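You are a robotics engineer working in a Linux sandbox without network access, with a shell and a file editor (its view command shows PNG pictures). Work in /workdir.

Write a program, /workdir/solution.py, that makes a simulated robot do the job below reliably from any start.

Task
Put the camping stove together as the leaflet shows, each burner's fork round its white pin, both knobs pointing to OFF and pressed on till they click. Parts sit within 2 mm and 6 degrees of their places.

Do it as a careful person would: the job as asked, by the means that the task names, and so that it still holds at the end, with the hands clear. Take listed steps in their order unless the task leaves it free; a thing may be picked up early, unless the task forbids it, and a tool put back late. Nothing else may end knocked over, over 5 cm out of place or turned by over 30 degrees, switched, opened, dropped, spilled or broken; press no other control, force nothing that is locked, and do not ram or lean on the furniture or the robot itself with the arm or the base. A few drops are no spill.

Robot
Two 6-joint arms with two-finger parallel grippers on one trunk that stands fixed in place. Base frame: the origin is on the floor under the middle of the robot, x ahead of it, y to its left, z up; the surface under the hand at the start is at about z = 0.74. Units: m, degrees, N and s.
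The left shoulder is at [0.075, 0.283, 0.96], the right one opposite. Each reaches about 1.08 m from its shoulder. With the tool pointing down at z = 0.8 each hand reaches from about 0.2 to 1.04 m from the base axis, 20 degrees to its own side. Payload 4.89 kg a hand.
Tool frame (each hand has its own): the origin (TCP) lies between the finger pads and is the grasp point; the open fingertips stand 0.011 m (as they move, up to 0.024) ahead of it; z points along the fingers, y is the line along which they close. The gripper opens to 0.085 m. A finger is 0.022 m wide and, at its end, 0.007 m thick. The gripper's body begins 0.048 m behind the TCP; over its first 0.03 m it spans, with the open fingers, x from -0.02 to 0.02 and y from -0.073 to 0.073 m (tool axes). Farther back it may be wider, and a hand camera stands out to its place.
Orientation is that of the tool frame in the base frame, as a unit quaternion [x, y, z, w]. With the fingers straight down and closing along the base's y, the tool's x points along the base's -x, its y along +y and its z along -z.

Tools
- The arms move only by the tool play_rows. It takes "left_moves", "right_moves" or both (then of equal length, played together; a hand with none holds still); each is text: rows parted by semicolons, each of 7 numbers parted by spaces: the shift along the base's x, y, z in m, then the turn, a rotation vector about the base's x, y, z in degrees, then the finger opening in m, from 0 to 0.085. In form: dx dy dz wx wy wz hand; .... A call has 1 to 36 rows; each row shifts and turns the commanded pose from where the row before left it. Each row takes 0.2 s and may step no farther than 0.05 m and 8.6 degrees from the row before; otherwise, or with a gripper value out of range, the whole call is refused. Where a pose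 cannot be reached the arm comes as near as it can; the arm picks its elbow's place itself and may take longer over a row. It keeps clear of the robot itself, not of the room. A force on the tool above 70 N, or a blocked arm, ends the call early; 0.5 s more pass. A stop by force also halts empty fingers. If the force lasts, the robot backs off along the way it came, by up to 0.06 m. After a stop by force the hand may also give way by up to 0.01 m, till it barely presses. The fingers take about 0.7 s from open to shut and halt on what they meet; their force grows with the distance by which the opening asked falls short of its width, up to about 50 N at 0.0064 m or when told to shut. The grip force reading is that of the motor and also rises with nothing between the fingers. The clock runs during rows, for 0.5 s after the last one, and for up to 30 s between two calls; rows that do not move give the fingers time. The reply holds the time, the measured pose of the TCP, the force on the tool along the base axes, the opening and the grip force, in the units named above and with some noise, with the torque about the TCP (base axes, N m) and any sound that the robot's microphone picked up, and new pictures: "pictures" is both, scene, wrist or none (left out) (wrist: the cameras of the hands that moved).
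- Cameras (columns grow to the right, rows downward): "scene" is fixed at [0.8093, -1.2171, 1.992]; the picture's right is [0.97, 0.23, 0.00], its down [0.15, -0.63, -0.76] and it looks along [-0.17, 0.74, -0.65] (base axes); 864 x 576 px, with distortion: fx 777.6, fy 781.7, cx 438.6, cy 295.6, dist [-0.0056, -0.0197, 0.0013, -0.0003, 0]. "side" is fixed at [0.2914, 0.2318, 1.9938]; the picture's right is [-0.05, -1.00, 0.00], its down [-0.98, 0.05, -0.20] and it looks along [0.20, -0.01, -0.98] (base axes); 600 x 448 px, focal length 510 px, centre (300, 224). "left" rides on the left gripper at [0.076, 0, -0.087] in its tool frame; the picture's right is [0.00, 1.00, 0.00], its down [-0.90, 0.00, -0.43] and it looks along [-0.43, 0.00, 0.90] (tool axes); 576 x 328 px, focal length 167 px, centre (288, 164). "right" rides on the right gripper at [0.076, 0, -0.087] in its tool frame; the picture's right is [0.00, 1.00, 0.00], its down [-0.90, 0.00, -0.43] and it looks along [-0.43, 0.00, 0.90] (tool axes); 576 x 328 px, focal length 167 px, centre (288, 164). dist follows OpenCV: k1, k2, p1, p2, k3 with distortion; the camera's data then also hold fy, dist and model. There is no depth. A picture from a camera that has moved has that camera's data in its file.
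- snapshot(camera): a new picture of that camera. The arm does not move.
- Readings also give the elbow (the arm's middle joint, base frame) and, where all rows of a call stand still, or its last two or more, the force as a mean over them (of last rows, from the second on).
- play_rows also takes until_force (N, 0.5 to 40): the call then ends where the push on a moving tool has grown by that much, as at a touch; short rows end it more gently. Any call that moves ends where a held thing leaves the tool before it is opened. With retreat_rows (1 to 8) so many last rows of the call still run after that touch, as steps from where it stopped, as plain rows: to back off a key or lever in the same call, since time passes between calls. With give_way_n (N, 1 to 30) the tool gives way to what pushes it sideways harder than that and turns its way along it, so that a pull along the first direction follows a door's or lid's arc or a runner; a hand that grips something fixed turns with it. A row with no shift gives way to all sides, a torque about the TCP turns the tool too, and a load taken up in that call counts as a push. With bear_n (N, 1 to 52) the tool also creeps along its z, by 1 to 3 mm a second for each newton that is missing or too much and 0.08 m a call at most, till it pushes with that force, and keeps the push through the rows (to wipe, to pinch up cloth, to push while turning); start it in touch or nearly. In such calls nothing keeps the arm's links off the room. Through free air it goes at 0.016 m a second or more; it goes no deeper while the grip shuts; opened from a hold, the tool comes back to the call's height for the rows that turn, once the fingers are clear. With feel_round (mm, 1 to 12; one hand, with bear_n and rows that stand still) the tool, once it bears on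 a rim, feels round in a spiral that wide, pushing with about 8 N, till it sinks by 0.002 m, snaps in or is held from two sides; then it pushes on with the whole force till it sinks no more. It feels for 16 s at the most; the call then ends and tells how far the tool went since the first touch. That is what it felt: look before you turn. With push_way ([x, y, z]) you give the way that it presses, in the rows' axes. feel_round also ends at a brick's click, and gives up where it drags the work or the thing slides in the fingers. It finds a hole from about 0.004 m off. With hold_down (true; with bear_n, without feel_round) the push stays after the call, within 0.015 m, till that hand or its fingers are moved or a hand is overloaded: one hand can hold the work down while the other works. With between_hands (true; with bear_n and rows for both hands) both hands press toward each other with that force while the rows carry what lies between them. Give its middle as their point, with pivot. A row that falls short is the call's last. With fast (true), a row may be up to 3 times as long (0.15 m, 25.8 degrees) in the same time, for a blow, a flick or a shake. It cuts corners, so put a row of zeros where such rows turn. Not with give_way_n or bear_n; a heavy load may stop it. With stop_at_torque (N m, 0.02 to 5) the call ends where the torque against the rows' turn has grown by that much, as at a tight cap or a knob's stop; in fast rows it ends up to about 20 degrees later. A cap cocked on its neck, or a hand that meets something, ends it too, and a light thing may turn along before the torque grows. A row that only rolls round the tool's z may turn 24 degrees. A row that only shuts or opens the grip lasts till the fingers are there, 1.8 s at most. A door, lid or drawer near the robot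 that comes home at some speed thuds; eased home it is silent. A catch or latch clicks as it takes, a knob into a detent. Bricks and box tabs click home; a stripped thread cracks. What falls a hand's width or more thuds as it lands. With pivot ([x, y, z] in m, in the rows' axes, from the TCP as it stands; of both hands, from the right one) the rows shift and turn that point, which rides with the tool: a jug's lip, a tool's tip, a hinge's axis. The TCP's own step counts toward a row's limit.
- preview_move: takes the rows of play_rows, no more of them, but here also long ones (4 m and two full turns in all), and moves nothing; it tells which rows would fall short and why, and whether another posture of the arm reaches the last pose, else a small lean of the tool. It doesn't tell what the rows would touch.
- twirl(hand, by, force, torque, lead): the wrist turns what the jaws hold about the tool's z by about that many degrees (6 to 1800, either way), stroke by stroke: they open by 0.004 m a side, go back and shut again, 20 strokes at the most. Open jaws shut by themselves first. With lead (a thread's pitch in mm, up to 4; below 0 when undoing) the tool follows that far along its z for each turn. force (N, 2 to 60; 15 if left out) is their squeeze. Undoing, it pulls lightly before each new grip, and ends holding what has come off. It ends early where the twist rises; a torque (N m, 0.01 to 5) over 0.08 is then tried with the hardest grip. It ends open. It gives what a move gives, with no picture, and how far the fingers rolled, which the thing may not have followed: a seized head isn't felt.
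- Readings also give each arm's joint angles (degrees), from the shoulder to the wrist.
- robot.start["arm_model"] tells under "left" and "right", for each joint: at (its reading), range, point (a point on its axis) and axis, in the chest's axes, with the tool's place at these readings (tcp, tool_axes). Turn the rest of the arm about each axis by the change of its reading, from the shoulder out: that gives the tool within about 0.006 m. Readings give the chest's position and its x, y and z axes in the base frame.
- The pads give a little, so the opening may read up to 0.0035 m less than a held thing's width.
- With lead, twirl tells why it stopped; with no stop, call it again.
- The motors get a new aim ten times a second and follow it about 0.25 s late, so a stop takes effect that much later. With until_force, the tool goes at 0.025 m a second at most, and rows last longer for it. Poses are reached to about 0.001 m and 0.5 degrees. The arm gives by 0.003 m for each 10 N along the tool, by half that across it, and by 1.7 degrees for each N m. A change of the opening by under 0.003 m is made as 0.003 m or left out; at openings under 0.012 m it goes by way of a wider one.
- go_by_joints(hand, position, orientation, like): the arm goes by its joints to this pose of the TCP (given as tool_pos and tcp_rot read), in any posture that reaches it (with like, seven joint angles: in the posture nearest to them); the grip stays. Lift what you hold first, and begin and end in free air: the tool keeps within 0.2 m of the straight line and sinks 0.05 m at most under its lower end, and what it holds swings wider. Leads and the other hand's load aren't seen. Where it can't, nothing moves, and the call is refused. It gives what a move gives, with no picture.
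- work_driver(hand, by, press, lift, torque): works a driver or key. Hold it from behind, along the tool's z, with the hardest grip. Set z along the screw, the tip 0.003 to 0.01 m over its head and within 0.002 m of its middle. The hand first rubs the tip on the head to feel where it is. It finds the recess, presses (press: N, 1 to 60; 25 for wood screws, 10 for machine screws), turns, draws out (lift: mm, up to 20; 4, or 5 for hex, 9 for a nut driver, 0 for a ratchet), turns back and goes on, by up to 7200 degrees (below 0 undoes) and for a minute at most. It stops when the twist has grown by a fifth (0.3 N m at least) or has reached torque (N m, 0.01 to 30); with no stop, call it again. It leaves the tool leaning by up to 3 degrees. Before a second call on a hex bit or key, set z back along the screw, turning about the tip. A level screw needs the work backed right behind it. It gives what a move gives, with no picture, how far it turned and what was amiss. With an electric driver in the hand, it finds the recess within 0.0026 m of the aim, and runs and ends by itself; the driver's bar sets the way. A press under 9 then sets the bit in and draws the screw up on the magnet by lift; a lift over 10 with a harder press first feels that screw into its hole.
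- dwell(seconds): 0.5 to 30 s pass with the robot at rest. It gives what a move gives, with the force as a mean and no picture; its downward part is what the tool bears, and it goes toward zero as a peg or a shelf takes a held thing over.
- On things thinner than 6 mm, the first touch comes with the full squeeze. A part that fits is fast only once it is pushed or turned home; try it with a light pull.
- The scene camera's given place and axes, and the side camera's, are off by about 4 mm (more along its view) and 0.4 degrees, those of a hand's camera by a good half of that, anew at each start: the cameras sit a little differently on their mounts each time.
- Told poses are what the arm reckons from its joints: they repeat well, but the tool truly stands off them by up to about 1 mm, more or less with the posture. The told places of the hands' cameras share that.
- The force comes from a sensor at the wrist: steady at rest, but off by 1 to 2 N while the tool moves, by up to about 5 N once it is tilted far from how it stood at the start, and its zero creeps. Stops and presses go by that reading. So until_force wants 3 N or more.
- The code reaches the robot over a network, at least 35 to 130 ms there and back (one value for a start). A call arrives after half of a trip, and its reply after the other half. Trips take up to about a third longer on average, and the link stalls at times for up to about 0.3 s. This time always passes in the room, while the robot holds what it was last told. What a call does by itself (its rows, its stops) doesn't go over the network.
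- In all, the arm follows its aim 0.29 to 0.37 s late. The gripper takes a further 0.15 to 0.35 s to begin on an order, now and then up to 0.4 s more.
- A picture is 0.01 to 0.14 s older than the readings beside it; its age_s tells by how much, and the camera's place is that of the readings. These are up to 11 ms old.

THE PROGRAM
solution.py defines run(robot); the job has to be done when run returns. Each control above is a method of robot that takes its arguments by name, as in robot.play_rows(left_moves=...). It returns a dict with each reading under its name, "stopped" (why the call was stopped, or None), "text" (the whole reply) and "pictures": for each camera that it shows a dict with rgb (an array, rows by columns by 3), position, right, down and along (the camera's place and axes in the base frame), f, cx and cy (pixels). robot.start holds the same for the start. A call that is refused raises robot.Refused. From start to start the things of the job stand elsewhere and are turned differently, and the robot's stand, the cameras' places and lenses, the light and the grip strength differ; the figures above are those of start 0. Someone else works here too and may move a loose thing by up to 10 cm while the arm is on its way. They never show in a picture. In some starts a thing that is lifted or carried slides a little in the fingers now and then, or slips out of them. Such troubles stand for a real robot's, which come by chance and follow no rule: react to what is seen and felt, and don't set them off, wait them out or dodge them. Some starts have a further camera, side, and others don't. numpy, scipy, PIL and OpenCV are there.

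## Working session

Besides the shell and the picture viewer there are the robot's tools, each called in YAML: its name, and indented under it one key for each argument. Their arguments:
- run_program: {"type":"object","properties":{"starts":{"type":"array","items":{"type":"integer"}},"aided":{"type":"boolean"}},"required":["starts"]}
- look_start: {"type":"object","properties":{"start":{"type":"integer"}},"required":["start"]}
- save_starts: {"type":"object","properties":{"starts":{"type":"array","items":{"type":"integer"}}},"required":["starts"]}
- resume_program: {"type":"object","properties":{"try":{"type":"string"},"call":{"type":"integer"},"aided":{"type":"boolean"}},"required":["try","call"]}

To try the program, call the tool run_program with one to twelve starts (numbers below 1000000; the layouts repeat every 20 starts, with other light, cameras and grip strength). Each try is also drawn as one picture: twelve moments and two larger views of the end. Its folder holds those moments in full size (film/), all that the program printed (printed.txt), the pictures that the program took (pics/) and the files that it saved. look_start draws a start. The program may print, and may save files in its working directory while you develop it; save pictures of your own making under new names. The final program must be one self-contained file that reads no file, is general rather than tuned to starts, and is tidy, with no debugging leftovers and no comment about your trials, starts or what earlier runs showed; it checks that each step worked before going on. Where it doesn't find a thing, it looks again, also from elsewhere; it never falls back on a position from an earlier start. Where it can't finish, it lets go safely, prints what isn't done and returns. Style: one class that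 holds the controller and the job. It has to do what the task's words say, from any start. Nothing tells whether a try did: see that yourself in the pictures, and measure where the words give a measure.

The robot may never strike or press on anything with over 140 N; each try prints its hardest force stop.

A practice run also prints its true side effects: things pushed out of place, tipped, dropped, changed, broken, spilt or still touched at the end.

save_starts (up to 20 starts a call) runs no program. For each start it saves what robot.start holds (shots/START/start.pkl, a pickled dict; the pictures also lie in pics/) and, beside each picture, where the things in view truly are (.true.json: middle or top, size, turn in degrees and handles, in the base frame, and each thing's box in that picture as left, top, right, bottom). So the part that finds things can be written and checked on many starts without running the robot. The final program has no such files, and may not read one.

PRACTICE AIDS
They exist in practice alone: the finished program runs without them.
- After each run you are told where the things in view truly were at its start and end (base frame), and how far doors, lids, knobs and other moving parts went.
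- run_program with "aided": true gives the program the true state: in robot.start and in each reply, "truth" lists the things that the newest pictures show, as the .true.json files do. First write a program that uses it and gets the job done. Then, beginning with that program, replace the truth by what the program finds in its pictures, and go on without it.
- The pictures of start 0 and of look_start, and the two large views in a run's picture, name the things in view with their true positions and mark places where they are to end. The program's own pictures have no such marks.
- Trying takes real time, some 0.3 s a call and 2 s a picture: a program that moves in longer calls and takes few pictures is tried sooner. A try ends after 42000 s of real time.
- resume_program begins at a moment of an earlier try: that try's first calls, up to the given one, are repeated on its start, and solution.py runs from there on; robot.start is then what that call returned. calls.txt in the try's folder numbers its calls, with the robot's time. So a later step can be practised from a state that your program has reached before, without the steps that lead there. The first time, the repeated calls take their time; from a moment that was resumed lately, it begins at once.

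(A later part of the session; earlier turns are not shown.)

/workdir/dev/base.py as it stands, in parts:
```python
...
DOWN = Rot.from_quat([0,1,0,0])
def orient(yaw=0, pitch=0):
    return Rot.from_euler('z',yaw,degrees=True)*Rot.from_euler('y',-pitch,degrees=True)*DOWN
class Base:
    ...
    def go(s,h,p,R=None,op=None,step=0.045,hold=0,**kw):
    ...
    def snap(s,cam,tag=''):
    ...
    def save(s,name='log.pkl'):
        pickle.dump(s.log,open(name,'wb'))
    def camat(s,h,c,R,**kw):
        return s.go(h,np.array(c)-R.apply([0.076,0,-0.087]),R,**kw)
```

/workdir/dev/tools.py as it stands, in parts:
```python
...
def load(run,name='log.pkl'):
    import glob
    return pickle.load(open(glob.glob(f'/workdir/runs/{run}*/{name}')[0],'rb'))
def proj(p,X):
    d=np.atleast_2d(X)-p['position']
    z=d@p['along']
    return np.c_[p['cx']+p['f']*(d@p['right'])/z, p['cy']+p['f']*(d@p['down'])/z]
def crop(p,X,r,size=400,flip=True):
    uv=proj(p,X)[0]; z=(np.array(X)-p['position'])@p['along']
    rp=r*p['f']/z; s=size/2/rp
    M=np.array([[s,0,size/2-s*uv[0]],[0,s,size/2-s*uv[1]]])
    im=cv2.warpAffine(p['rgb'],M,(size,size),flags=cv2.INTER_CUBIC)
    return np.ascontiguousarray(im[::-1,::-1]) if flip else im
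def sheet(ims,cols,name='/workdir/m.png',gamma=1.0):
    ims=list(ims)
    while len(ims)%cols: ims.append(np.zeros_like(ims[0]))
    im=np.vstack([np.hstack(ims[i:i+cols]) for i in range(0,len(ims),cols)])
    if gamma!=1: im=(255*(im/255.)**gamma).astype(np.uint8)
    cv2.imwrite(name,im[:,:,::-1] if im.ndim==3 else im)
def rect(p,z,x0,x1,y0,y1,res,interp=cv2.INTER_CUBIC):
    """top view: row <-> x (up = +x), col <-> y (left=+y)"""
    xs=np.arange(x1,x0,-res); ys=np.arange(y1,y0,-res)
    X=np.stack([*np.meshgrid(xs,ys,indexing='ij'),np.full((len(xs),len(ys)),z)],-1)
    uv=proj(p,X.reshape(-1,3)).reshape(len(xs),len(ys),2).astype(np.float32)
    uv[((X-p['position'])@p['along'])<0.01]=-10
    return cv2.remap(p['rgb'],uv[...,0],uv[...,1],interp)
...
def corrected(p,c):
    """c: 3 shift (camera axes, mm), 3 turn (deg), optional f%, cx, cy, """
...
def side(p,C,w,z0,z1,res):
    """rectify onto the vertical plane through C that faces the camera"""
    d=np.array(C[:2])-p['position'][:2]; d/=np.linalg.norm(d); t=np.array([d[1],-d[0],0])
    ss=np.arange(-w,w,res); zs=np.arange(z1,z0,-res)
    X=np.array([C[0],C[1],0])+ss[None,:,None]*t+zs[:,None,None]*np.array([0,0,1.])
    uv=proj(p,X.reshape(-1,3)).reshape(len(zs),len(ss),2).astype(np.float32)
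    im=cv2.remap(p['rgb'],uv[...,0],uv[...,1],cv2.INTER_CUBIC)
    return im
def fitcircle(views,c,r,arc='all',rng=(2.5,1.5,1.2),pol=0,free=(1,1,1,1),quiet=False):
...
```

View /workdir/m.png

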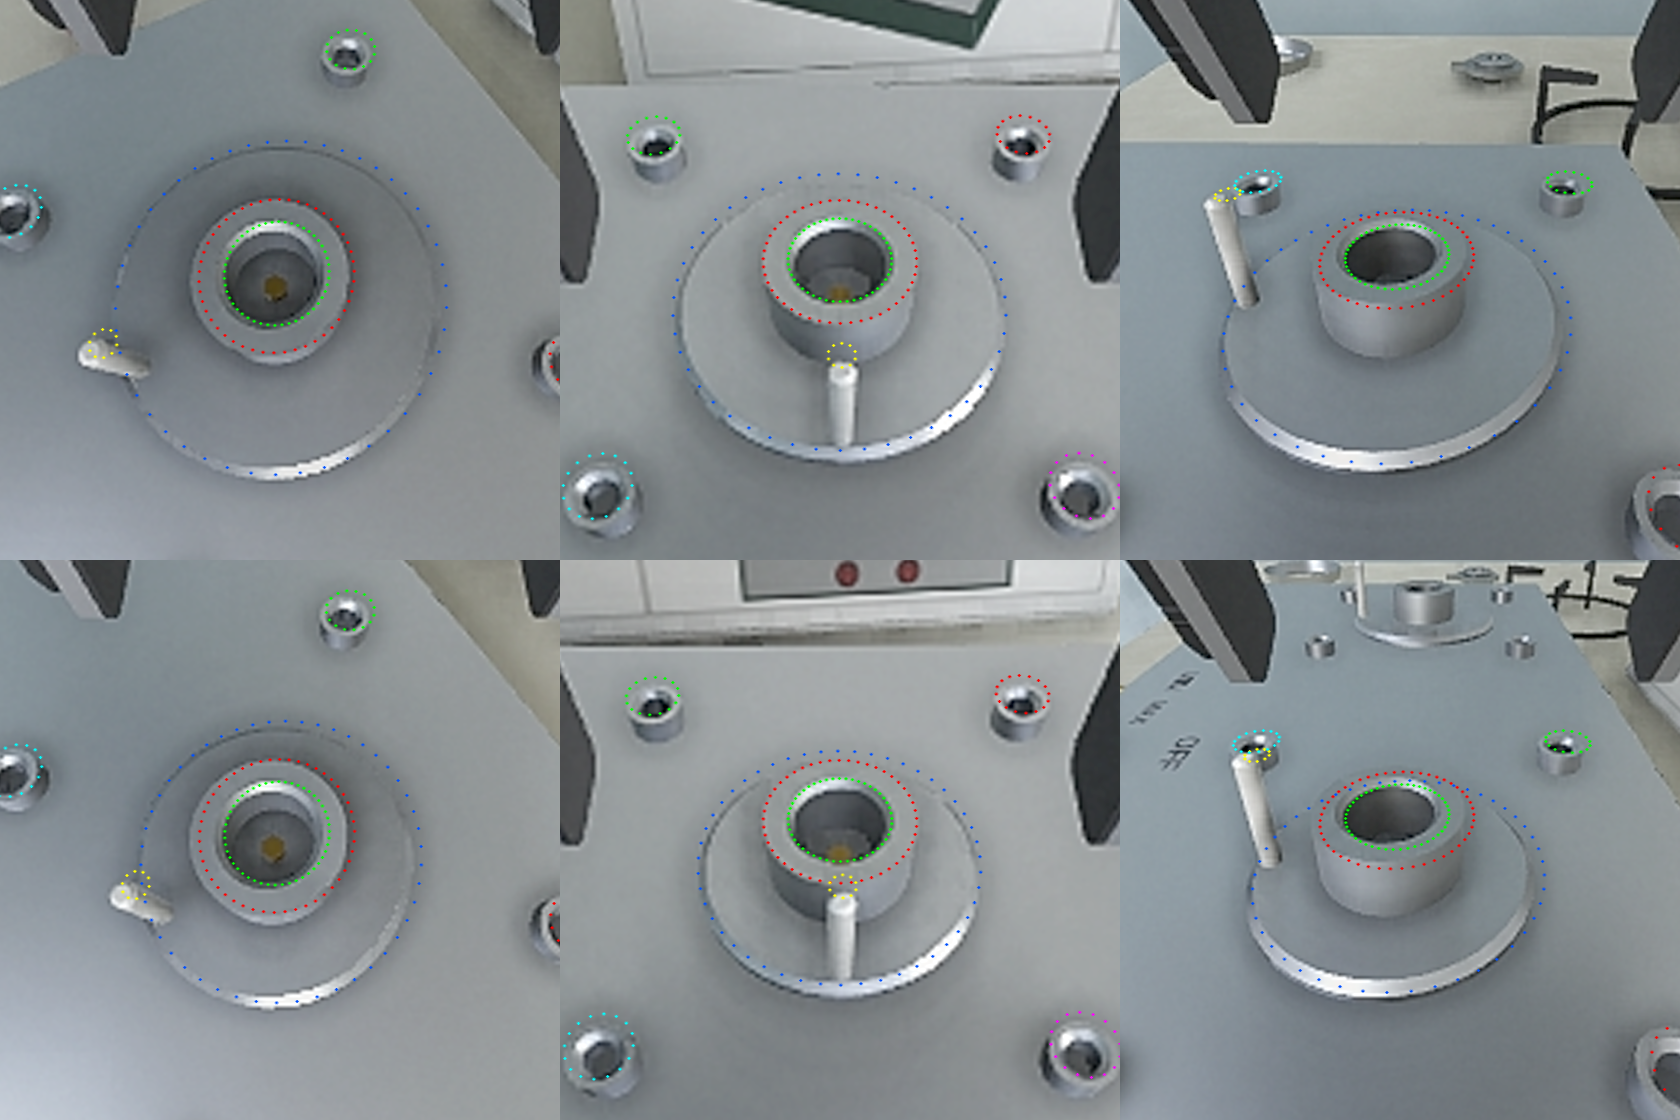

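```bash
cd /workdir; python3 -c "
import sys;sys.path.insert(0,'dev')
from tools import *
L=load('003'); c=np.load('dev/c0.npy')
S=[corrected(p,c) for p in L if p['tag']=='stove']
SP=[corrected(p,c) for p in L if p['tag']=='spindle']
for by,V,R in ((0.3,S[:10],0.04),(0.1,S[10:],0.034)):
  C=[0.6395,by]
  print('tube outer');fitcircle(V,[*C,0.8275],0.0175)
  print('tube chamfer top');fitcircle(V,[*C,0.8275],0.012,pol=1,arc='near')
  print('tube chamfer bottom');fitcircle(V,[*C,0.8255],0.0105,pol=1,arc='far')
  print('plinth top');fitcircle(V,[*C,0.8125],R-0.001,pol=1,arc='near',rng=(1.5,1.2,1))
  print('plinth bottom');fitcircle(V,[*C,0.8095],R+0.0005,pol=-1,arc='near',rng=(1.5,1.2,1))
  print('jet');fitcircle([V[i] for i in (0,1,2,3,4,9)],[*C,0.8135],0.003)
  for a in (-1,1):
    for b in (-1,1):
      print('socket',a,b);fitcircle(V+SP,[C[0]+a*0.0495,by+b*0.0495,0.8165],0.007,rng=(2,1.5,1,1))
      fitcircle(V+SP,[C[0]+a*0.0495,by+b*0.0495,0.815],0.004,pol=1,arc='far',rng=(2,1.5,1,1))
for y in (0.245,0.155):
  print('spindle'); fitcircle(SP,[0.5365,y,0.8235],0.003,rng=(3,2,1.5,1))
ims=[side(S[i],[0.6395-0.036,0.3],0.015,0.805,0.85,0.0001) for i in (7,8,6)]+[side(S[i],[0.6395-0.030,0.1],0.015,0.805,0.85,0.0001) for i in (17,18)]
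ims+=[side(SP[i],[0.5365,y],0.015,0.805,0.85,0.0001) for i,y in ((1,0.245),(3,0.245),(5,0.155))]+[side(S[i],[0.590,0.2505],0.015,0.805,0.85,0.0001) for i in (17,6)]
sheet(ims,5,gamma=0.8)
"
```

```text
tube outer
[639.37 299.98 829.03  16.99] 673 0.2
tube chamfer top
[639.36 299.88 829.16  11.65] 210 0.15
tube chamfer bottom
[639.37 299.94 827.54  10.13] 379 0.13
plinth top
[640.59 299.96 808.78  37.49] 81 0.33
plinth bottom
[639.41 299.95 810.79  39.92] 93 0.14
jet
[639.27 299.91 814.23   2.96] 406 0.25
socket -1 -1
[589.84 250.54 816.08   7.11] 836 0.2
[589.79 250.48 814.59   3.87] 497 0.19
socket -1 1
[589.98 349.56 816.03   7.12] 741 0.2
[589.94 349.55 814.48   3.83] 488 0.2
socket 1 -1
[689.66 251.02 816.1    6.17] 813 0.33
[688.68 250.44 814.53   3.85] 493 0.11
socket 1 1
[688.88 349.53 815.96   7.1 ] 657 0.19
[688.87 349.43 814.52   3.75] 440 0.2
tube outer
[639.14 100.2  829.21  16.99] 658 0.11
tube chamfer top
[639.08 100.05 829.33  11.64] 215 0.18
tube chamfer bottom
[639.12 100.17 827.7   10.17] 376 0.1
plinth top
[639.15 100.19 808.47  31.44] 70 0.22
plinth bottom
[639.08 100.12 810.93  33.87] 119 0.18
jet
[639.11 100.27 815.99   2.69] 406 0.21
socket -1 -1
[589.58  50.72 816.25   7.13] 675 0.2
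[589.54  50.69 814.57   3.9 ] 468 0.2
socket -1 1
[589.75 149.74 816.13   7.15] 863 0.2
[589.7  149.69 814.54   3.87] 514 0.2
socket 1 -1
[689.12  51.43 816.18   6.17] 736 0.26
[688.45  50.64 814.77   3.75] 440 0.1
socket 1 1
[689.06 150.59 816.13   6.19] 841 0.26
[688.59 149.54 814.58   3.83] 510 0.1
spindle
[537.67 245.41 823.83   2.85] 324 0.25
spindle
[537.45 155.17 823.76   2.93] 306 0.2
```

View /workdir/m.png

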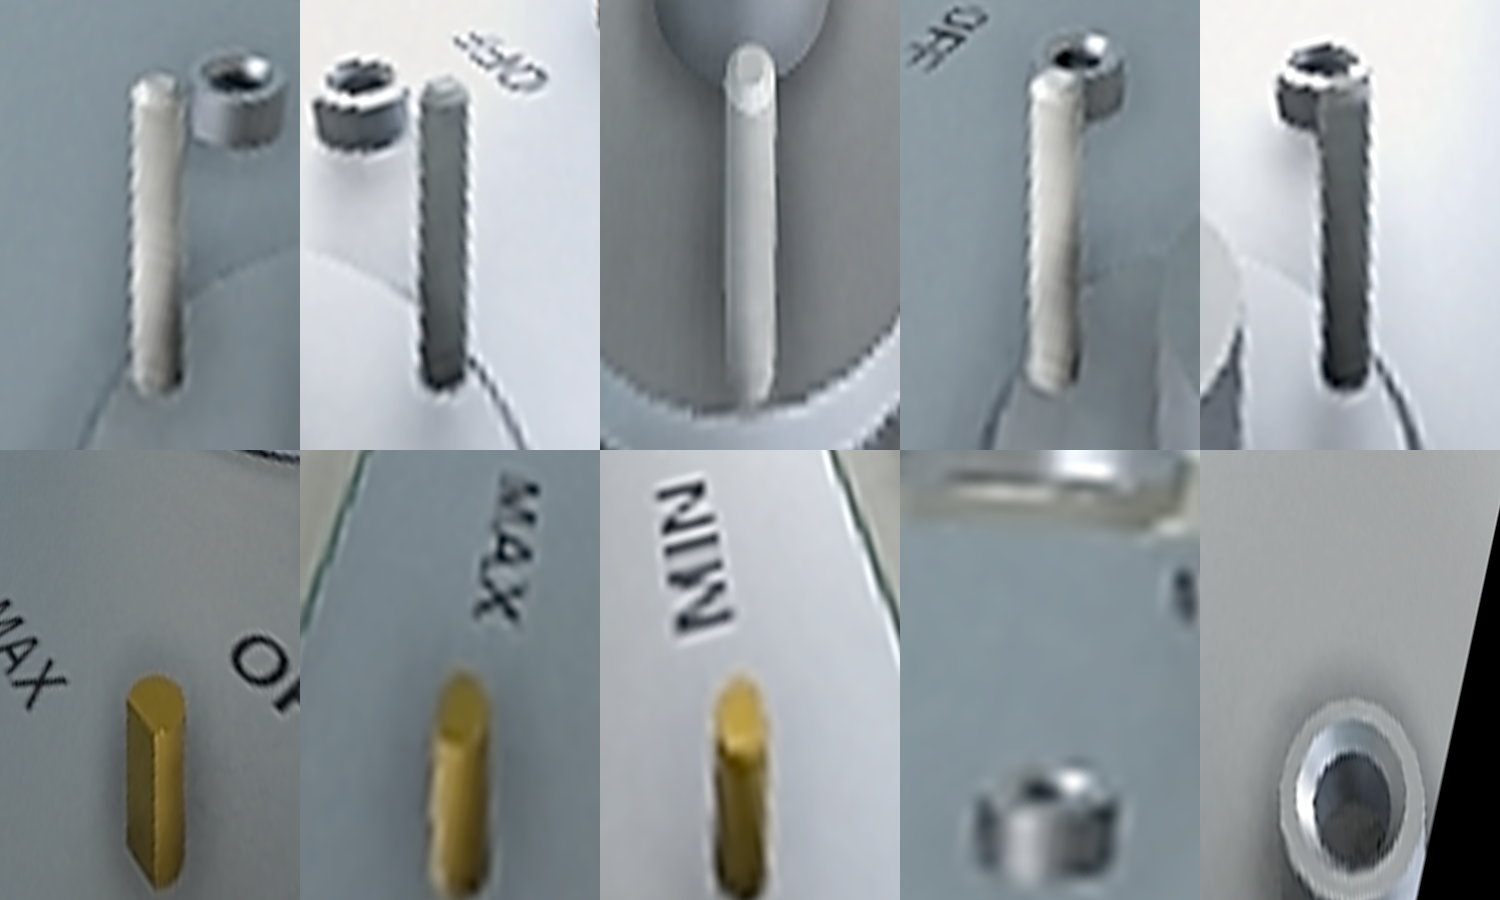

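```bash
cd /workdir; python3 -c "
import sys;sys.path.insert(0,'dev')
from tools import *
L=load('003'); c=np.load('dev/c0.npy')
V=lambda n:[corrected(p,c) for p in L if p['tag']==n]
v=V('small drip ring'); C=[0.459,0.724]
print('drip hole');fitcircle(v,[*C,0.741],0.0345,arc='all',rng=(3,2,1))
print('drip rim');fitcircle(v,[*C,0.755],0.052,arc='all',rng=(3,2,1))
print('drip foot');fitcircle(v,[*C,0.741],0.045,arc='far',rng=(3,2,1))
print('drip foot out');fitcircle(v[3:],[*C,0.740],0.045,arc='near',rng=(3,2,1),free=(0,0,0,1))
ims=[side(v[3],C,0.06,0.735,0.765,0.00015)]
v=V('large burner base'); C=[0.687,0.677]
print('base hole');x=fitcircle(v,[0.693,0.677,0.763],0.006,pol=1,rng=(5,3,2,1)); C=x[:2]
print('base step');fitcircle(v,[*C,0.763],0.018,rng=(3,2,1))
print('base disc');fitcircle(v,[*C,0.757],0.028,rng=(3,2,1))
print('base disc low');fitcircle(v[2:],[*C,0.752],0.028,arc='near',rng=(3,2,1),free=(0,0,1,0))
ims2=[rect(v[0],0.757,C[0]-0.05,C[0]+0.03,C[1]-0.04,C[1]+0.04,0.0002),rect(v[1],0.757,C[0]-0.05,C[0]+0.03,C[1]-0.04,C[1]+0.04,0.0002)]
v=V('large top'); C=[0.45,0.473]
print('top');x=fitcircle(v,[*C,0.753],0.029,arc='far',pol=1,rng=(3,2,1))
print('top low');x=fitcircle(v,[*C,0.747],0.029,arc='near',pol=1,rng=(3,2,1))
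v=V('knob'); C=[0.629,0.479]
print('knob foot');x=fitcircle(v,[*C,0.741],0.015,arc='near',rng=(3,2,1))
print('knob shoulder');x=fitcircle(v,[*C,0.756],0.013,rng=(2,1.5,1))
ims2+=[rect(v[0],0.767,C[0]-0.02,C[0]+0.02,C[1]-0.02,C[1]+0.02,0.0001),side(v[4],C,0.02,0.735,0.775,0.0001)]
v=V('pan'); C=[0.781,0.521]
print('hoop');x=fitcircle(v,[*C,0.754],0.072,arc='far',pol=1,rng=(3,2,1))
print('hoop');x=fitcircle(v,[*C,0.754],0.068,arc='near',pol=-1,rng=(3,2,1))
print('hoop');x=fitcircle(v,[*C,0.748],0.068,arc='far',pol=-1,rng=(3,2,1))
print('hoop');x=fitcircle(v,[*C,0.748],0.072,arc='near',pol=1,rng=(3,2,1))
def plane(p,C,a,s0,s1,z0,z1,res):
    t=np.array([np.cos(a),np.sin(a),0]); ss=np.arange(s0,s1,res); zs=np.arange(z1,z0,-res)
    X=np.array([C[0],C[1],0])+ss[None,:,None]*t+zs[:,None,None]*np.array([0,0,1.])
    uv=proj(p,X.reshape(-1,3)).reshape(len(zs),len(ss),2).astype(np.float32)
    return cv2.remap(p['rgb'],uv[...,0],uv[...,1],cv2.INTER_CUBIC)
C=x[:2]
ims2+=[plane(v[3],C,np.radians(-162+45+90),0,0.08,0.72,0.80,0.0002)[:400,:400],plane(v[4],C,np.radians(-162+45+180),0,0.08,0.72,0.80,0.0002)[:400,:400],rect(v[0],0.793,C[0]-0.08,C[0]+0.08,C[1]-0.08,C[1]+0.08,0.0004),crop(v[3],[C[0]+0.07*np.cos(np.radians(243)),C[1]+0.07*np.sin(np.radians(243)),0.75],0.02)]
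sheet([i[:400,:400] for i in ims2],4,gamma=0.7)
"
```

```text
drip hole
[458.54 723.74 739.2   34.83] 347 0.2
drip rim
[458.65 723.81 753.92  51.  ] 281 0.18
drip foot
[458.42 723.6  741.14  45.09] 259 0.36
drip foot out
[459.  724.  740.   44.1] 27 0.49
base hole
[692.5  676.57 762.01   6.89] 360 0.1
base step
[692.43 676.5  760.92  19.3 ] 332 0.18
base disc
[692.42 676.55 756.05  27.92] 306 0.27
base disc low
[692.5  676.57 751.23  28.  ] 72 0.1
top
[449.46 472.78 751.43  28.81] 268 0.11
top low
[449.34 472.78 744.62  28.71] 82 0.1
knob foot
[629.04 478.57 738.85  15.81] 92 0.09
knob shoulder
[629.16 478.76 753.66  12.74] 282 0.28
hoop
[780.57 520.75 754.07  72.34] 250 0.19
hoop
[780.56 520.83 754.29  67.26] 44 0.11
hoop
[780.5  520.7  749.37  67.34] 272 0.11
hoop
[780.6  520.8  748.63  72.07] 32 0.1
```

View /workdir/m.png

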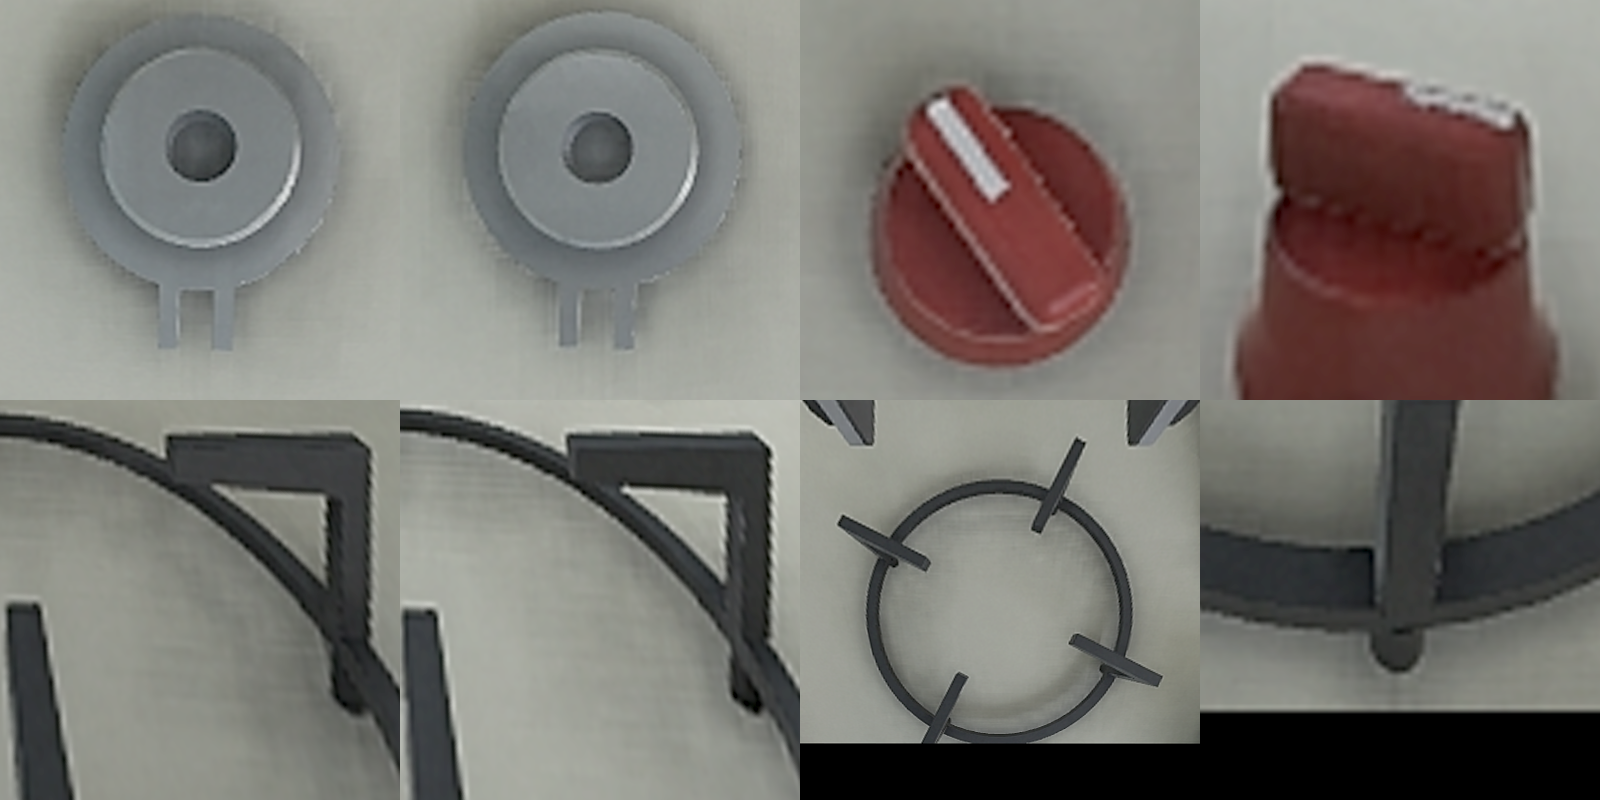

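```bash
cd /workdir
cat > dev/e3.py <<'EOF'
def run(robot):
    b=Base(robot)
    b.go('right',[0.62,-0.35,0.85],orient(0,0))
    for op in (0.085,0.066,0.056,0.044,0.02,0.009,0.0):
        b.go('right',[0.62,-0.35,0.775],op=op,hold=4)
        r=b.go('right',[0.62,-0.35,0.74],step=0.002,until_force=3)
        print(op,r['right_opening'],r['right_tool_pos'],r['right_contact_force'],r['right_grip_force'])
    print(r['text'])
    r=b.go('right',[0.62,-0.35,0.85],op=0.085); print(r['right_tool_pos'])
    for d in ([0,0,0],[0,0,0],[.001,0,0],[.0005,0,0],[-.0005,0,0],[-.0003,0,0],[0,.0003,0],[0,-.0005,0],[0,0,-0.01],[0,0,-0.01],[0,0,0.01]):
        r=b.go('right',b.pos['right']+d); print(d,np.round(b.pos['right'],4),r['right_tool_pos'],r['right_tcp_rot'],r['time'])
    r=robot.preview_move(right_moves='-0.4 0 -0.08 0 0 0 0.08; 0 0.9 0 0 0 0 0.08;0 0 0 0 0 170 0.08;0 0 0 0 0 100 0.08'); print(r)
    r=robot.preview_move(right_moves='0.01 0 0 0 0 0 0.08'); print(r)
    # look at the left hand
    b.go('left',[0.55,0.15,0.98],orient(0,0),hold=1)
    R=orient(90,64.5)
    b.go('right',[0.55,-0.25,1.05],R)
    b.camat('right',[0.52,-0.13,1.04],R,hold=2); b.snap('right','hand')
    for yaw,op in ((0,0.0),(90,0.085),(90,0.056),(90,0.02),(90,0.0),(-90,0.02)):
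        b.go('left',[0.52,0.15,0.98],orient(yaw,0),op=op,hold=5); p=b.snap('right','hand'); p['other']=(b.last['left_tool_pos'],b.last['left_tcp_rot'],op)
        b.snap('left','self')
    b.save()
EOF
cat dev/base.py dev/e3.py > solution.py
```

```text
(no output)
```

run_program:
  starts: [0]

```text
start 0: the program ran to its end; ended at 76 s after 51 calls; force stops 0; side effects: none; picture: runs/004_start0/film.png
truly, at the start (base frame, m): large drip ring middle [0.494, -0.203, 0.747], turned 104.0 degrees; large burner base middle [0.687, 0.677, 0.751], turned -92.0 degrees; large flame ring middle [0.438, 0.05, 0.746], turned -90.0 degrees; large burner top middle [0.45, 0.473, 0.747], turned -117.0 degrees; pan support middle [0.781, 0.521, 0.766], turned -162.0 degrees; small drip ring middle [0.459, 0.724, 0.747], turned 121.0 degrees; small burner base middle [0.402, -0.033, 0.751], turned -137.0 degrees; small flame ring middle [0.42, 0.319, 0.746], turned -46.0 degrees; small burner top middle [0.443, 0.136, 0.747], turned -173.0 degrees; pan support middle [0.845, -0.143, 0.766], turned -97.0 degrees; gas knob middle [0.629, 0.479, 0.753], turned -55.0 degrees; gas knob middle [0.511, -0.071, 0.753], turned -109.0 degrees; camping stove middle [0.627, 0.2, 0.791], turned -90.0 degrees; leaflet middle [0.908, 0.188, 0.873], turned -86.0 degrees
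truly, at the end (base frame, m): large drip ring middle [0.494, -0.203, 0.747], turned 104.0 degrees; large burner base middle [0.687, 0.677, 0.751], turned -92.0 degrees; large flame ring middle [0.438, 0.05, 0.746], turned -90.0 degrees; large burner top middle [0.45, 0.473, 0.747], turned -117.0 degrees; pan support middle [0.781, 0.521, 0.766], turned -162.0 degrees; small drip ring middle [0.459, 0.724, 0.747], turned 121.0 degrees; small burner base middle [0.402, -0.033, 0.751], turned -137.0 degrees; small flame ring middle [0.42, 0.319, 0.746], turned -46.0 degrees; small burner top middle [0.443, 0.136, 0.747], turned -173.0 degrees; pan support middle [0.845, -0.143, 0.766], turned -97.0 degrees; gas knob middle [0.629, 0.479, 0.753], turned -55.0 degrees; gas knob middle [0.511, -0.071, 0.753], turned -109.0 degrees; camping stove middle [0.627, 0.2, 0.791], turned -90.0 degrees; leaflet middle [0.908, 0.188, 0.873], turned -86.0 degrees
813, 0.3431, 1.0398]
left_tcp_rot: [0.0, 1.0, -0.001, -0.001]
left_contact_force: [-0.2, -0.4, 0.8]
left_torque: [0.05, -0.01, -0.01]
left_opening: 0.0853
left_grip_force: 0.0
left_joint angles: [-6.4, 4.2, 0.0, 100.8, 105.0, 89.9, -6.4]
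left_elbow: [0.0921, 0.417, 1.3842]
right_tool_pos: [0.6202, -0.3495, 0.7638]
right_tcp_rot: [-0.001, 1.0, 0.0, 0.0]
right_contact_force: [0.1, 0.7, 0.1]
right_torque: [-0.09, 0.02, 0.02]
right_opening: 0.0
right_grip_force: 40.0
right_joint angles: [-6.6, 31.1, 0.0, 113.2, 144.3, 90.0, -6.6]
right_elbow: [0.2789, -0.4378, 1.324]
right joints allow a turn about the tool's z of: [180.0, -160.0]
chest position: [0.0, -0.0, 0.9601]
chest axes: [[1.0, 0.0, 0.0], [0.0, 1.0, 0.0], [0.0, 0.0, 1.0]]
stopped in row 8 (right hand): the force on the tool changed by as much as was asked; the commanded pose now lies on the row's line, as far along as the tool got
[0.6198, -0.35, 0.8503]
[0, 0, 0] [ 0.62 -0.35  0.85] [0.6199, -0.35, 0.8502] [-0.001, 1.0, -0.002, -0.001] 36.2
[0, 0, 0] [ 0.62 -0.35  0.85] [0.6199, -0.35, 0.8502] [-0.001, 1.0, -0.002, -0.001] 37.2
[0.001, 0, 0] [ 0.621 -0.35   0.85 ] [0.6211, -0.3499, 0.8504] [-0.001, 1.0, -0.002, -0.001] 38.2
[0.0005, 0, 0] [ 0.6215 -0.35    0.85  ] [0.6211, -0.3499, 0.8503] [-0.001, 1.0, -0.002, -0.001] 39.2
[-0.0005, 0, 0] [ 0.621 -0.35   0.85 ] [0.6211, -0.3499, 0.8503] [-0.001, 1.0, -0.002, -0.001] 40.2
[-0.0003, 0, 0] [ 0.6207 -0.35    0.85  ] [0.6211, -0.3499, 0.8503] [-0.001, 1.0, -0.002, -0.001] 41.1
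[0, 0.0003, 0] [ 0.6207 -0.3497  0.85  ] [0.6211, -0.3499, 0.8504] [-0.001, 1.0, -0.002, -0.001] 42.1
[0, -0.0005, 0] [ 0.6207 -0.3502  0.85  ] [0.6211, -0.3499, 0.8503] [-0.001, 1.0, -0.002, -0.001] 43.1
[0, 0, -0.01] [ 0.6207 -0.3502  0.84  ] [0.6205, -0.3508, 0.8398] [-0.001, 1.0, -0.002, -0.002] 44.1
[0, 0, -0.01] [ 0.6207 -0.3502  0.83  ] [0.6203, -0.3508, 0.8302] [-0.001, 1.0, -0.002, -0.002] 45.1
[0, 0, 0.01] [ 0.6207 -0.3502  0.84  ] [0.621, -0.3506, 0.8399] [-0.001, 1.0, -0.002, -0.001] 46.0
{'stopped': None, 'text': "right hand would fall short: row 1, 2, 3, 4 (row 1: the arm would meet the robot's body; short by 0.103 m and 0.0 degrees; no clear posture reaches the last pose from here)", 'right hand would fall short': "row 1, 2, 3, 4 (row 1: the arm would meet the robot's body; short by 0.103 m and 0.0 degrees; no clear posture reaches the last pose from here)", 'pictures': {}}
{'stopped': None, 'text': 'every row is in reach', 'every row is in reach': '', 'pictures': {}}
```

```bash
cd /workdir; head -8 runs/004_start0/printed.txt; python3 -c "
import sys;sys.path.insert(0,'dev')
from tools import *
L=load('004')
H=[p for p in L if p['tag']=='hand']
def plane(p,C,t,w,z0,z1,res):
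    ss=np.arange(-w,w-res/2,res); zs=np.arange(z1,z0+res/2,-res)
    X=np.array([C[0],C[1],0])+ss[None,:,None]*np.array(t)+zs[:,None,None]*np.array([0,0,1.])
    uv=proj(p,X.reshape(-1,3)).reshape(len(zs),len(ss),2).astype(np.float32)
    im=cv2.remap(p['rgb'],uv[...,0],uv[...,1],cv2.INTER_CUBIC)
    im=(255*(im/255.)**0.6).astype(np.uint8)
    for k in range(0,im.shape[0],40): im[k,::4]=(255,0,0)
    for k in range(0,im.shape[1],40): im[::4,k]=(255,0,0)
    return im
ims=[plane(H[0],[0.55,0.15],[1,0,0],0.14,0.94,1.2,0.0005)]+[plane(p,[0.52,0.15],[1,0,0],0.14,0.94,1.2,0.0005) for p in H[1:6]]
sheet(ims,3)
sheet([(255*(p['rgb']/255.)**0.7).astype(np.uint8) for p in L if p['tag']=='self'][:4],2,'m2.png')
"
```

```text
stopped stopped in row 15 (right hand): the force on the tool changed by as much as was asked; the commanded pose now lies on the row's line, as far along as the tool got
0.085 0.0853 [0.6202, -0.3504, 0.7508] [0.4, 0.7, 1.0] 0.2
stopped stopped in row 11 (right hand): the force on the tool changed by as much as was asked; the commanded pose now lies on the row's line, as far along as the tool got
0.066 0.0665 [0.6204, -0.3504, 0.7572] [0.4, 0.2, 0.8] 0.4
stopped stopped in row 10 (right hand): the force on the tool changed by as much as was asked; the commanded pose now lies on the row's line, as far along as the tool got
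0.056 0.0565 [0.6198, -0.3493, 0.7597] [0.3, 0.2, 0.2] 0.1
stopped stopped in row 9 (right hand): the force on the tool changed by as much as was asked; the commanded pose now lies on the row's line, as far along as the tool got
0.044 0.0445 [0.6202, -0.3502, 0.7618] [0.5, 0.0, 0.1] 0.0
```

View /workdir/m.png

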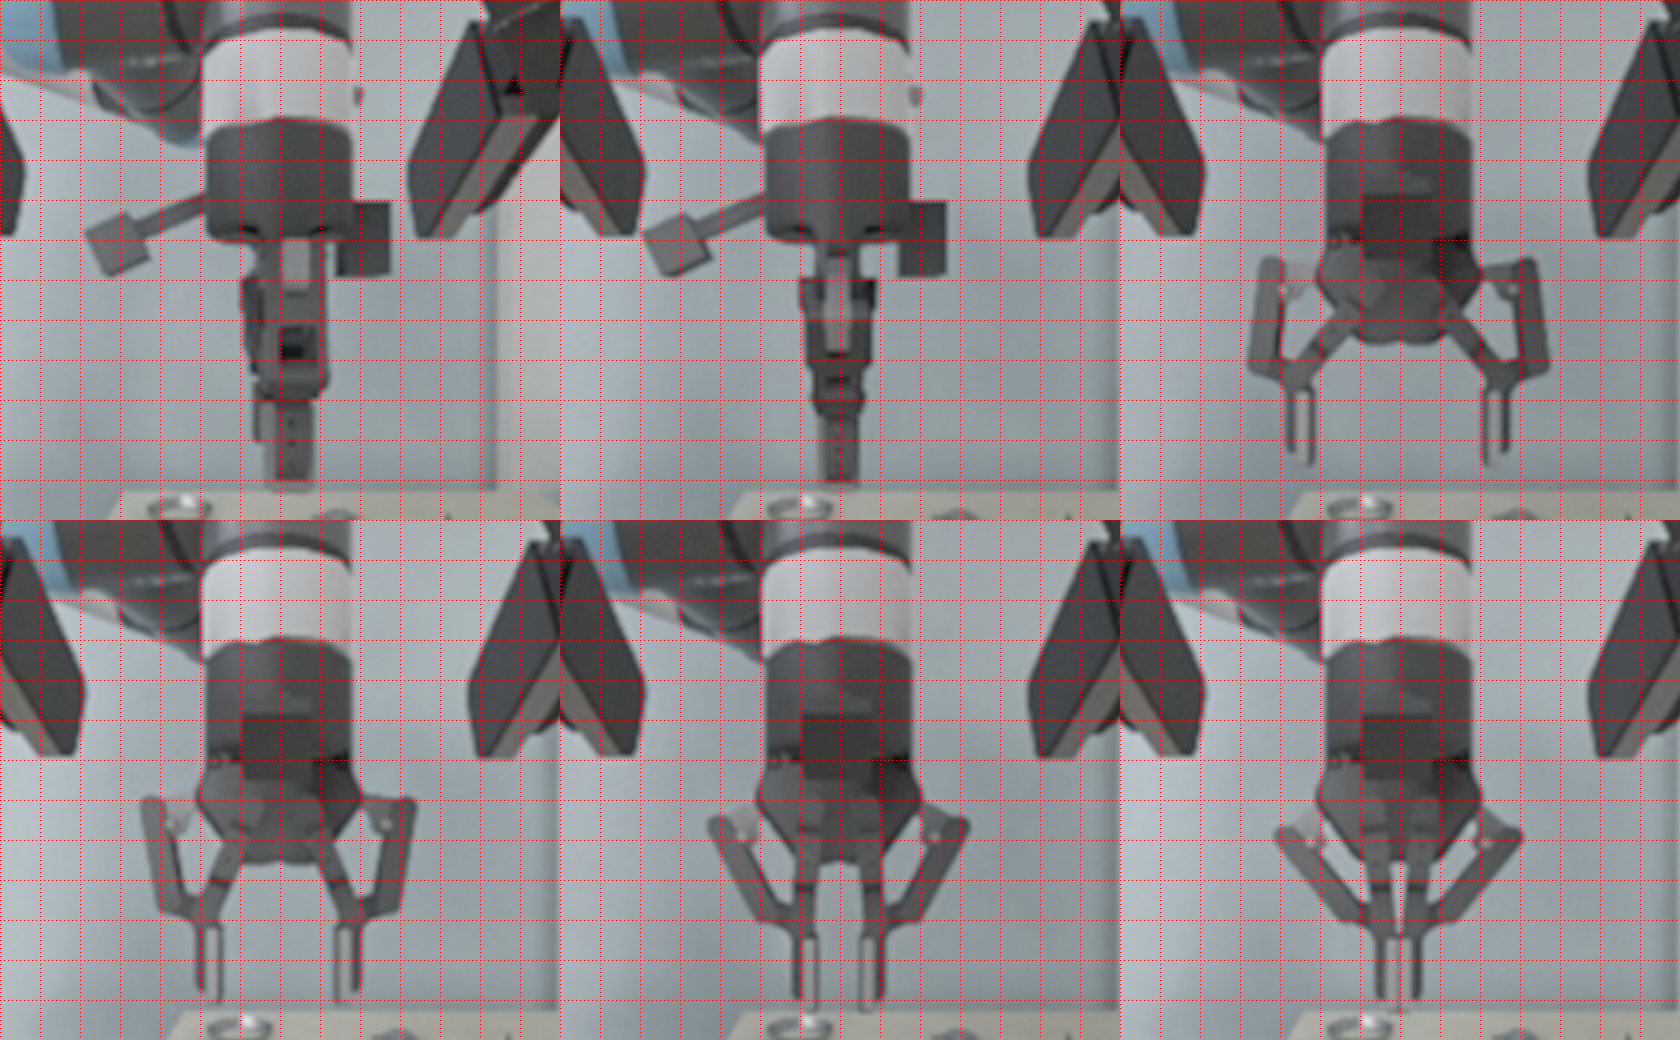

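View /workdir/m2.png

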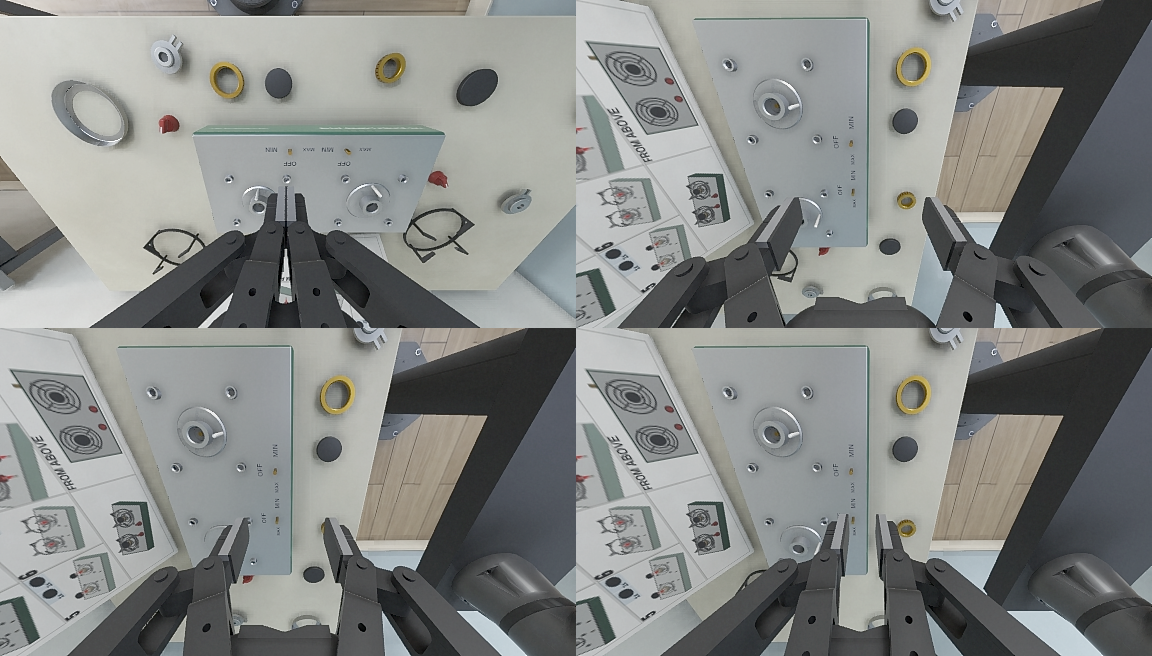

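```bash
cd /workdir
cat > dev/e4.py <<'EOF'
def tip(w): return np.sqrt(0.05715**2-(w/2-0.005)**2)-0.0326
ZP=0.8095
def run(robot):
    b=Base(robot)
    T=robot.start['truth']
    def find(name,side=0):
        T=robot.snapshot(camera='side')['truth']+robot.start['truth']
        return [t for t in T if t['name']==name and (side==0 or np.sign(t['centre'][1]-0.2)==side)][0]
    def move(h,name,side,G,gp,opn,c,yaw,C,Yaw,zseat,lift,force=4,after=None):
        """G,gp: tool rot and position in part frame"""
        o='left' if h=='right' else 'right'
        b.go(o,[b.pos[o][0],b.pos[o][1],1.0]); b.go(o,[0.45,0.62 if o=='left' else -0.55,1.0],orient(0,0))
        for it in range(2):
            t=find(name,side); cc,yw=c(t),yaw(t)
            Z=Rot.from_euler('z',yw,degrees=True); R=Z*G; p=np.array([*cc,0.74])+Z.apply(gp); a=R.apply([0,0,1])
            if it==0:
                b.go(h,[*b.pos[h][:2],0.93]); b.go(h,[*(p-a*0.04)[:2],0.93],R,op=opn)
            b.go(h,p-a*0.04,R,hold=1)
        b.snap(h,name+' over')
        b.go(h,p,step=0.01,until_force=5); b.snap(h,name+' around')
        r=b.go(h,b.pos[h],op=0,hold=2); print(name,'grip',r[h+'_opening'],r[h+'_grip_force'],r[h+'_contact_force'])
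        b.snap(h,name+' gripped')
        r=b.go(h,b.pos[h]+[0,0,0.02],hold=3); print('   lifted',r[h+'_opening'],r[h+'_contact_force'],r[h+'_torque']); b.snap(h,name+' lifted')
        Z=Rot.from_euler('z',Yaw,degrees=True); R=Z*G; p=np.array([*C,zseat])+Z.apply(gp)
        b.go(h,[*b.pos[h][:2],0.92]); b.go(h,[*p[:2],0.92],R)
        r=b.go(h,p+[0,0,lift],hold=1); print('   hover',r[h+'_opening'],np.round((np.array(r[h+'_tool_pos'])-p)*1000,1)); b.snap(h,name+' hover')
        r=b.go(h,p-[0,0,0.004],step=0.003,until_force=force); print('   down',np.round((np.array(r[h+'_tool_pos'])-p)*1000,1),r[h+'_contact_force'])
        b.snap(h,name+' down')
        if after: after(h,p)
        b.go(h,b.pos[h],op=opn,hold=2); b.go(h,b.pos[h]-R.apply([0,0,0.03]),hold=1); b.snap(h,name+' left')
        print('   ',[t for t in b.log[-1]['truth'] if t['name']==name])
    B={'large':[0.6393,0.3],'small':[0.6393,0.1]}
    cen=lambda t:t['centre'][:2]
    for size,h,Rr,s in (('large','right',0.058,-1),('small','left',0.052,1)):
        G=Rot.from_euler('x',-25*s,degrees=True)*DOWN
        d=-G.apply([0,0,1]); w=np.array([0,s*(Rr-0.0006),0.015])-d*0.0095
        move(h,size+' drip ring',0,G,w+d*tip(0.002),0.013,cen,lambda t:0,B[size],0,ZP,0.04)
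    for size,h,Rr in (('large','left',0.028),('small','right',0.022)):
        def c(t):
            a=np.radians(t['yaw']-90); return np.array(t['centre'][:2])-0.006*np.array([np.cos(a),np.sin(a)])
        move(h,size+' burner base',0,DOWN,[0,0,0.008+tip(2*Rr)],2*Rr+0.012,c,lambda t:t['yaw']+90,B[size],0,ZP+0.008,0.018)
    for size,h,Rr in (('large','left',0.027),('small','left',0.021)):
        move(h,size+' flame ring',0,DOWN,[0,0,0.003+tip(2*Rr)],2*Rr+0.012,cen,lambda t:0,B[size],0,ZP+0.025,0.013)
    for size,h,Rr in (('large','left',0.029),('small','right',0.023)):
        move(h,size+' burner top',0,DOWN,[0,0,0.003+tip(2*Rr)],2*Rr+0.012,cen,lambda t:0,B[size],0,ZP+0.032,0.012)
    for size,h,s in (('large','left',1),('small','right',-1)):
        move(h,'pan support',s,DOWN,[0.047,0,0.038+tip(0.005)],0.018,cen,lambda t:(t['yaw']+90)%90-45,B[size],45*s,ZP,0.012)
    def press(h,p):
        for f in (10,20,35):
            r=b.go(h,p-[0,0,0.012],step=0.002,until_force=f); print('   press',f,np.round((np.array(r[h+'_tool_pos'])-p)*1000,1),r[h+'_contact_force'],[l for l in r['text'].split('\n') if 'sound' in l or 'click' in l], [k for k in r if not k.startswith(('left','right'))])
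    for h,s in (('left',1),('right',-1)):
        move(h,'gas knob',s,DOWN,[0,0,0.0165+tip(0.009)],0.022,cen,lambda t:t['yaw']+90,[0.5373,0.2+0.045*s],0,ZP+0.001,0.02,after=press)
    b.go('right',[0.5,-0.2,1.0])
    b.go('left',[0.6,0.2,0.93],hold=1); b.snap('left','end')
    b.save()
EOF
cat dev/base.py dev/e4.py > solution.py
```

```text
(no output)
```

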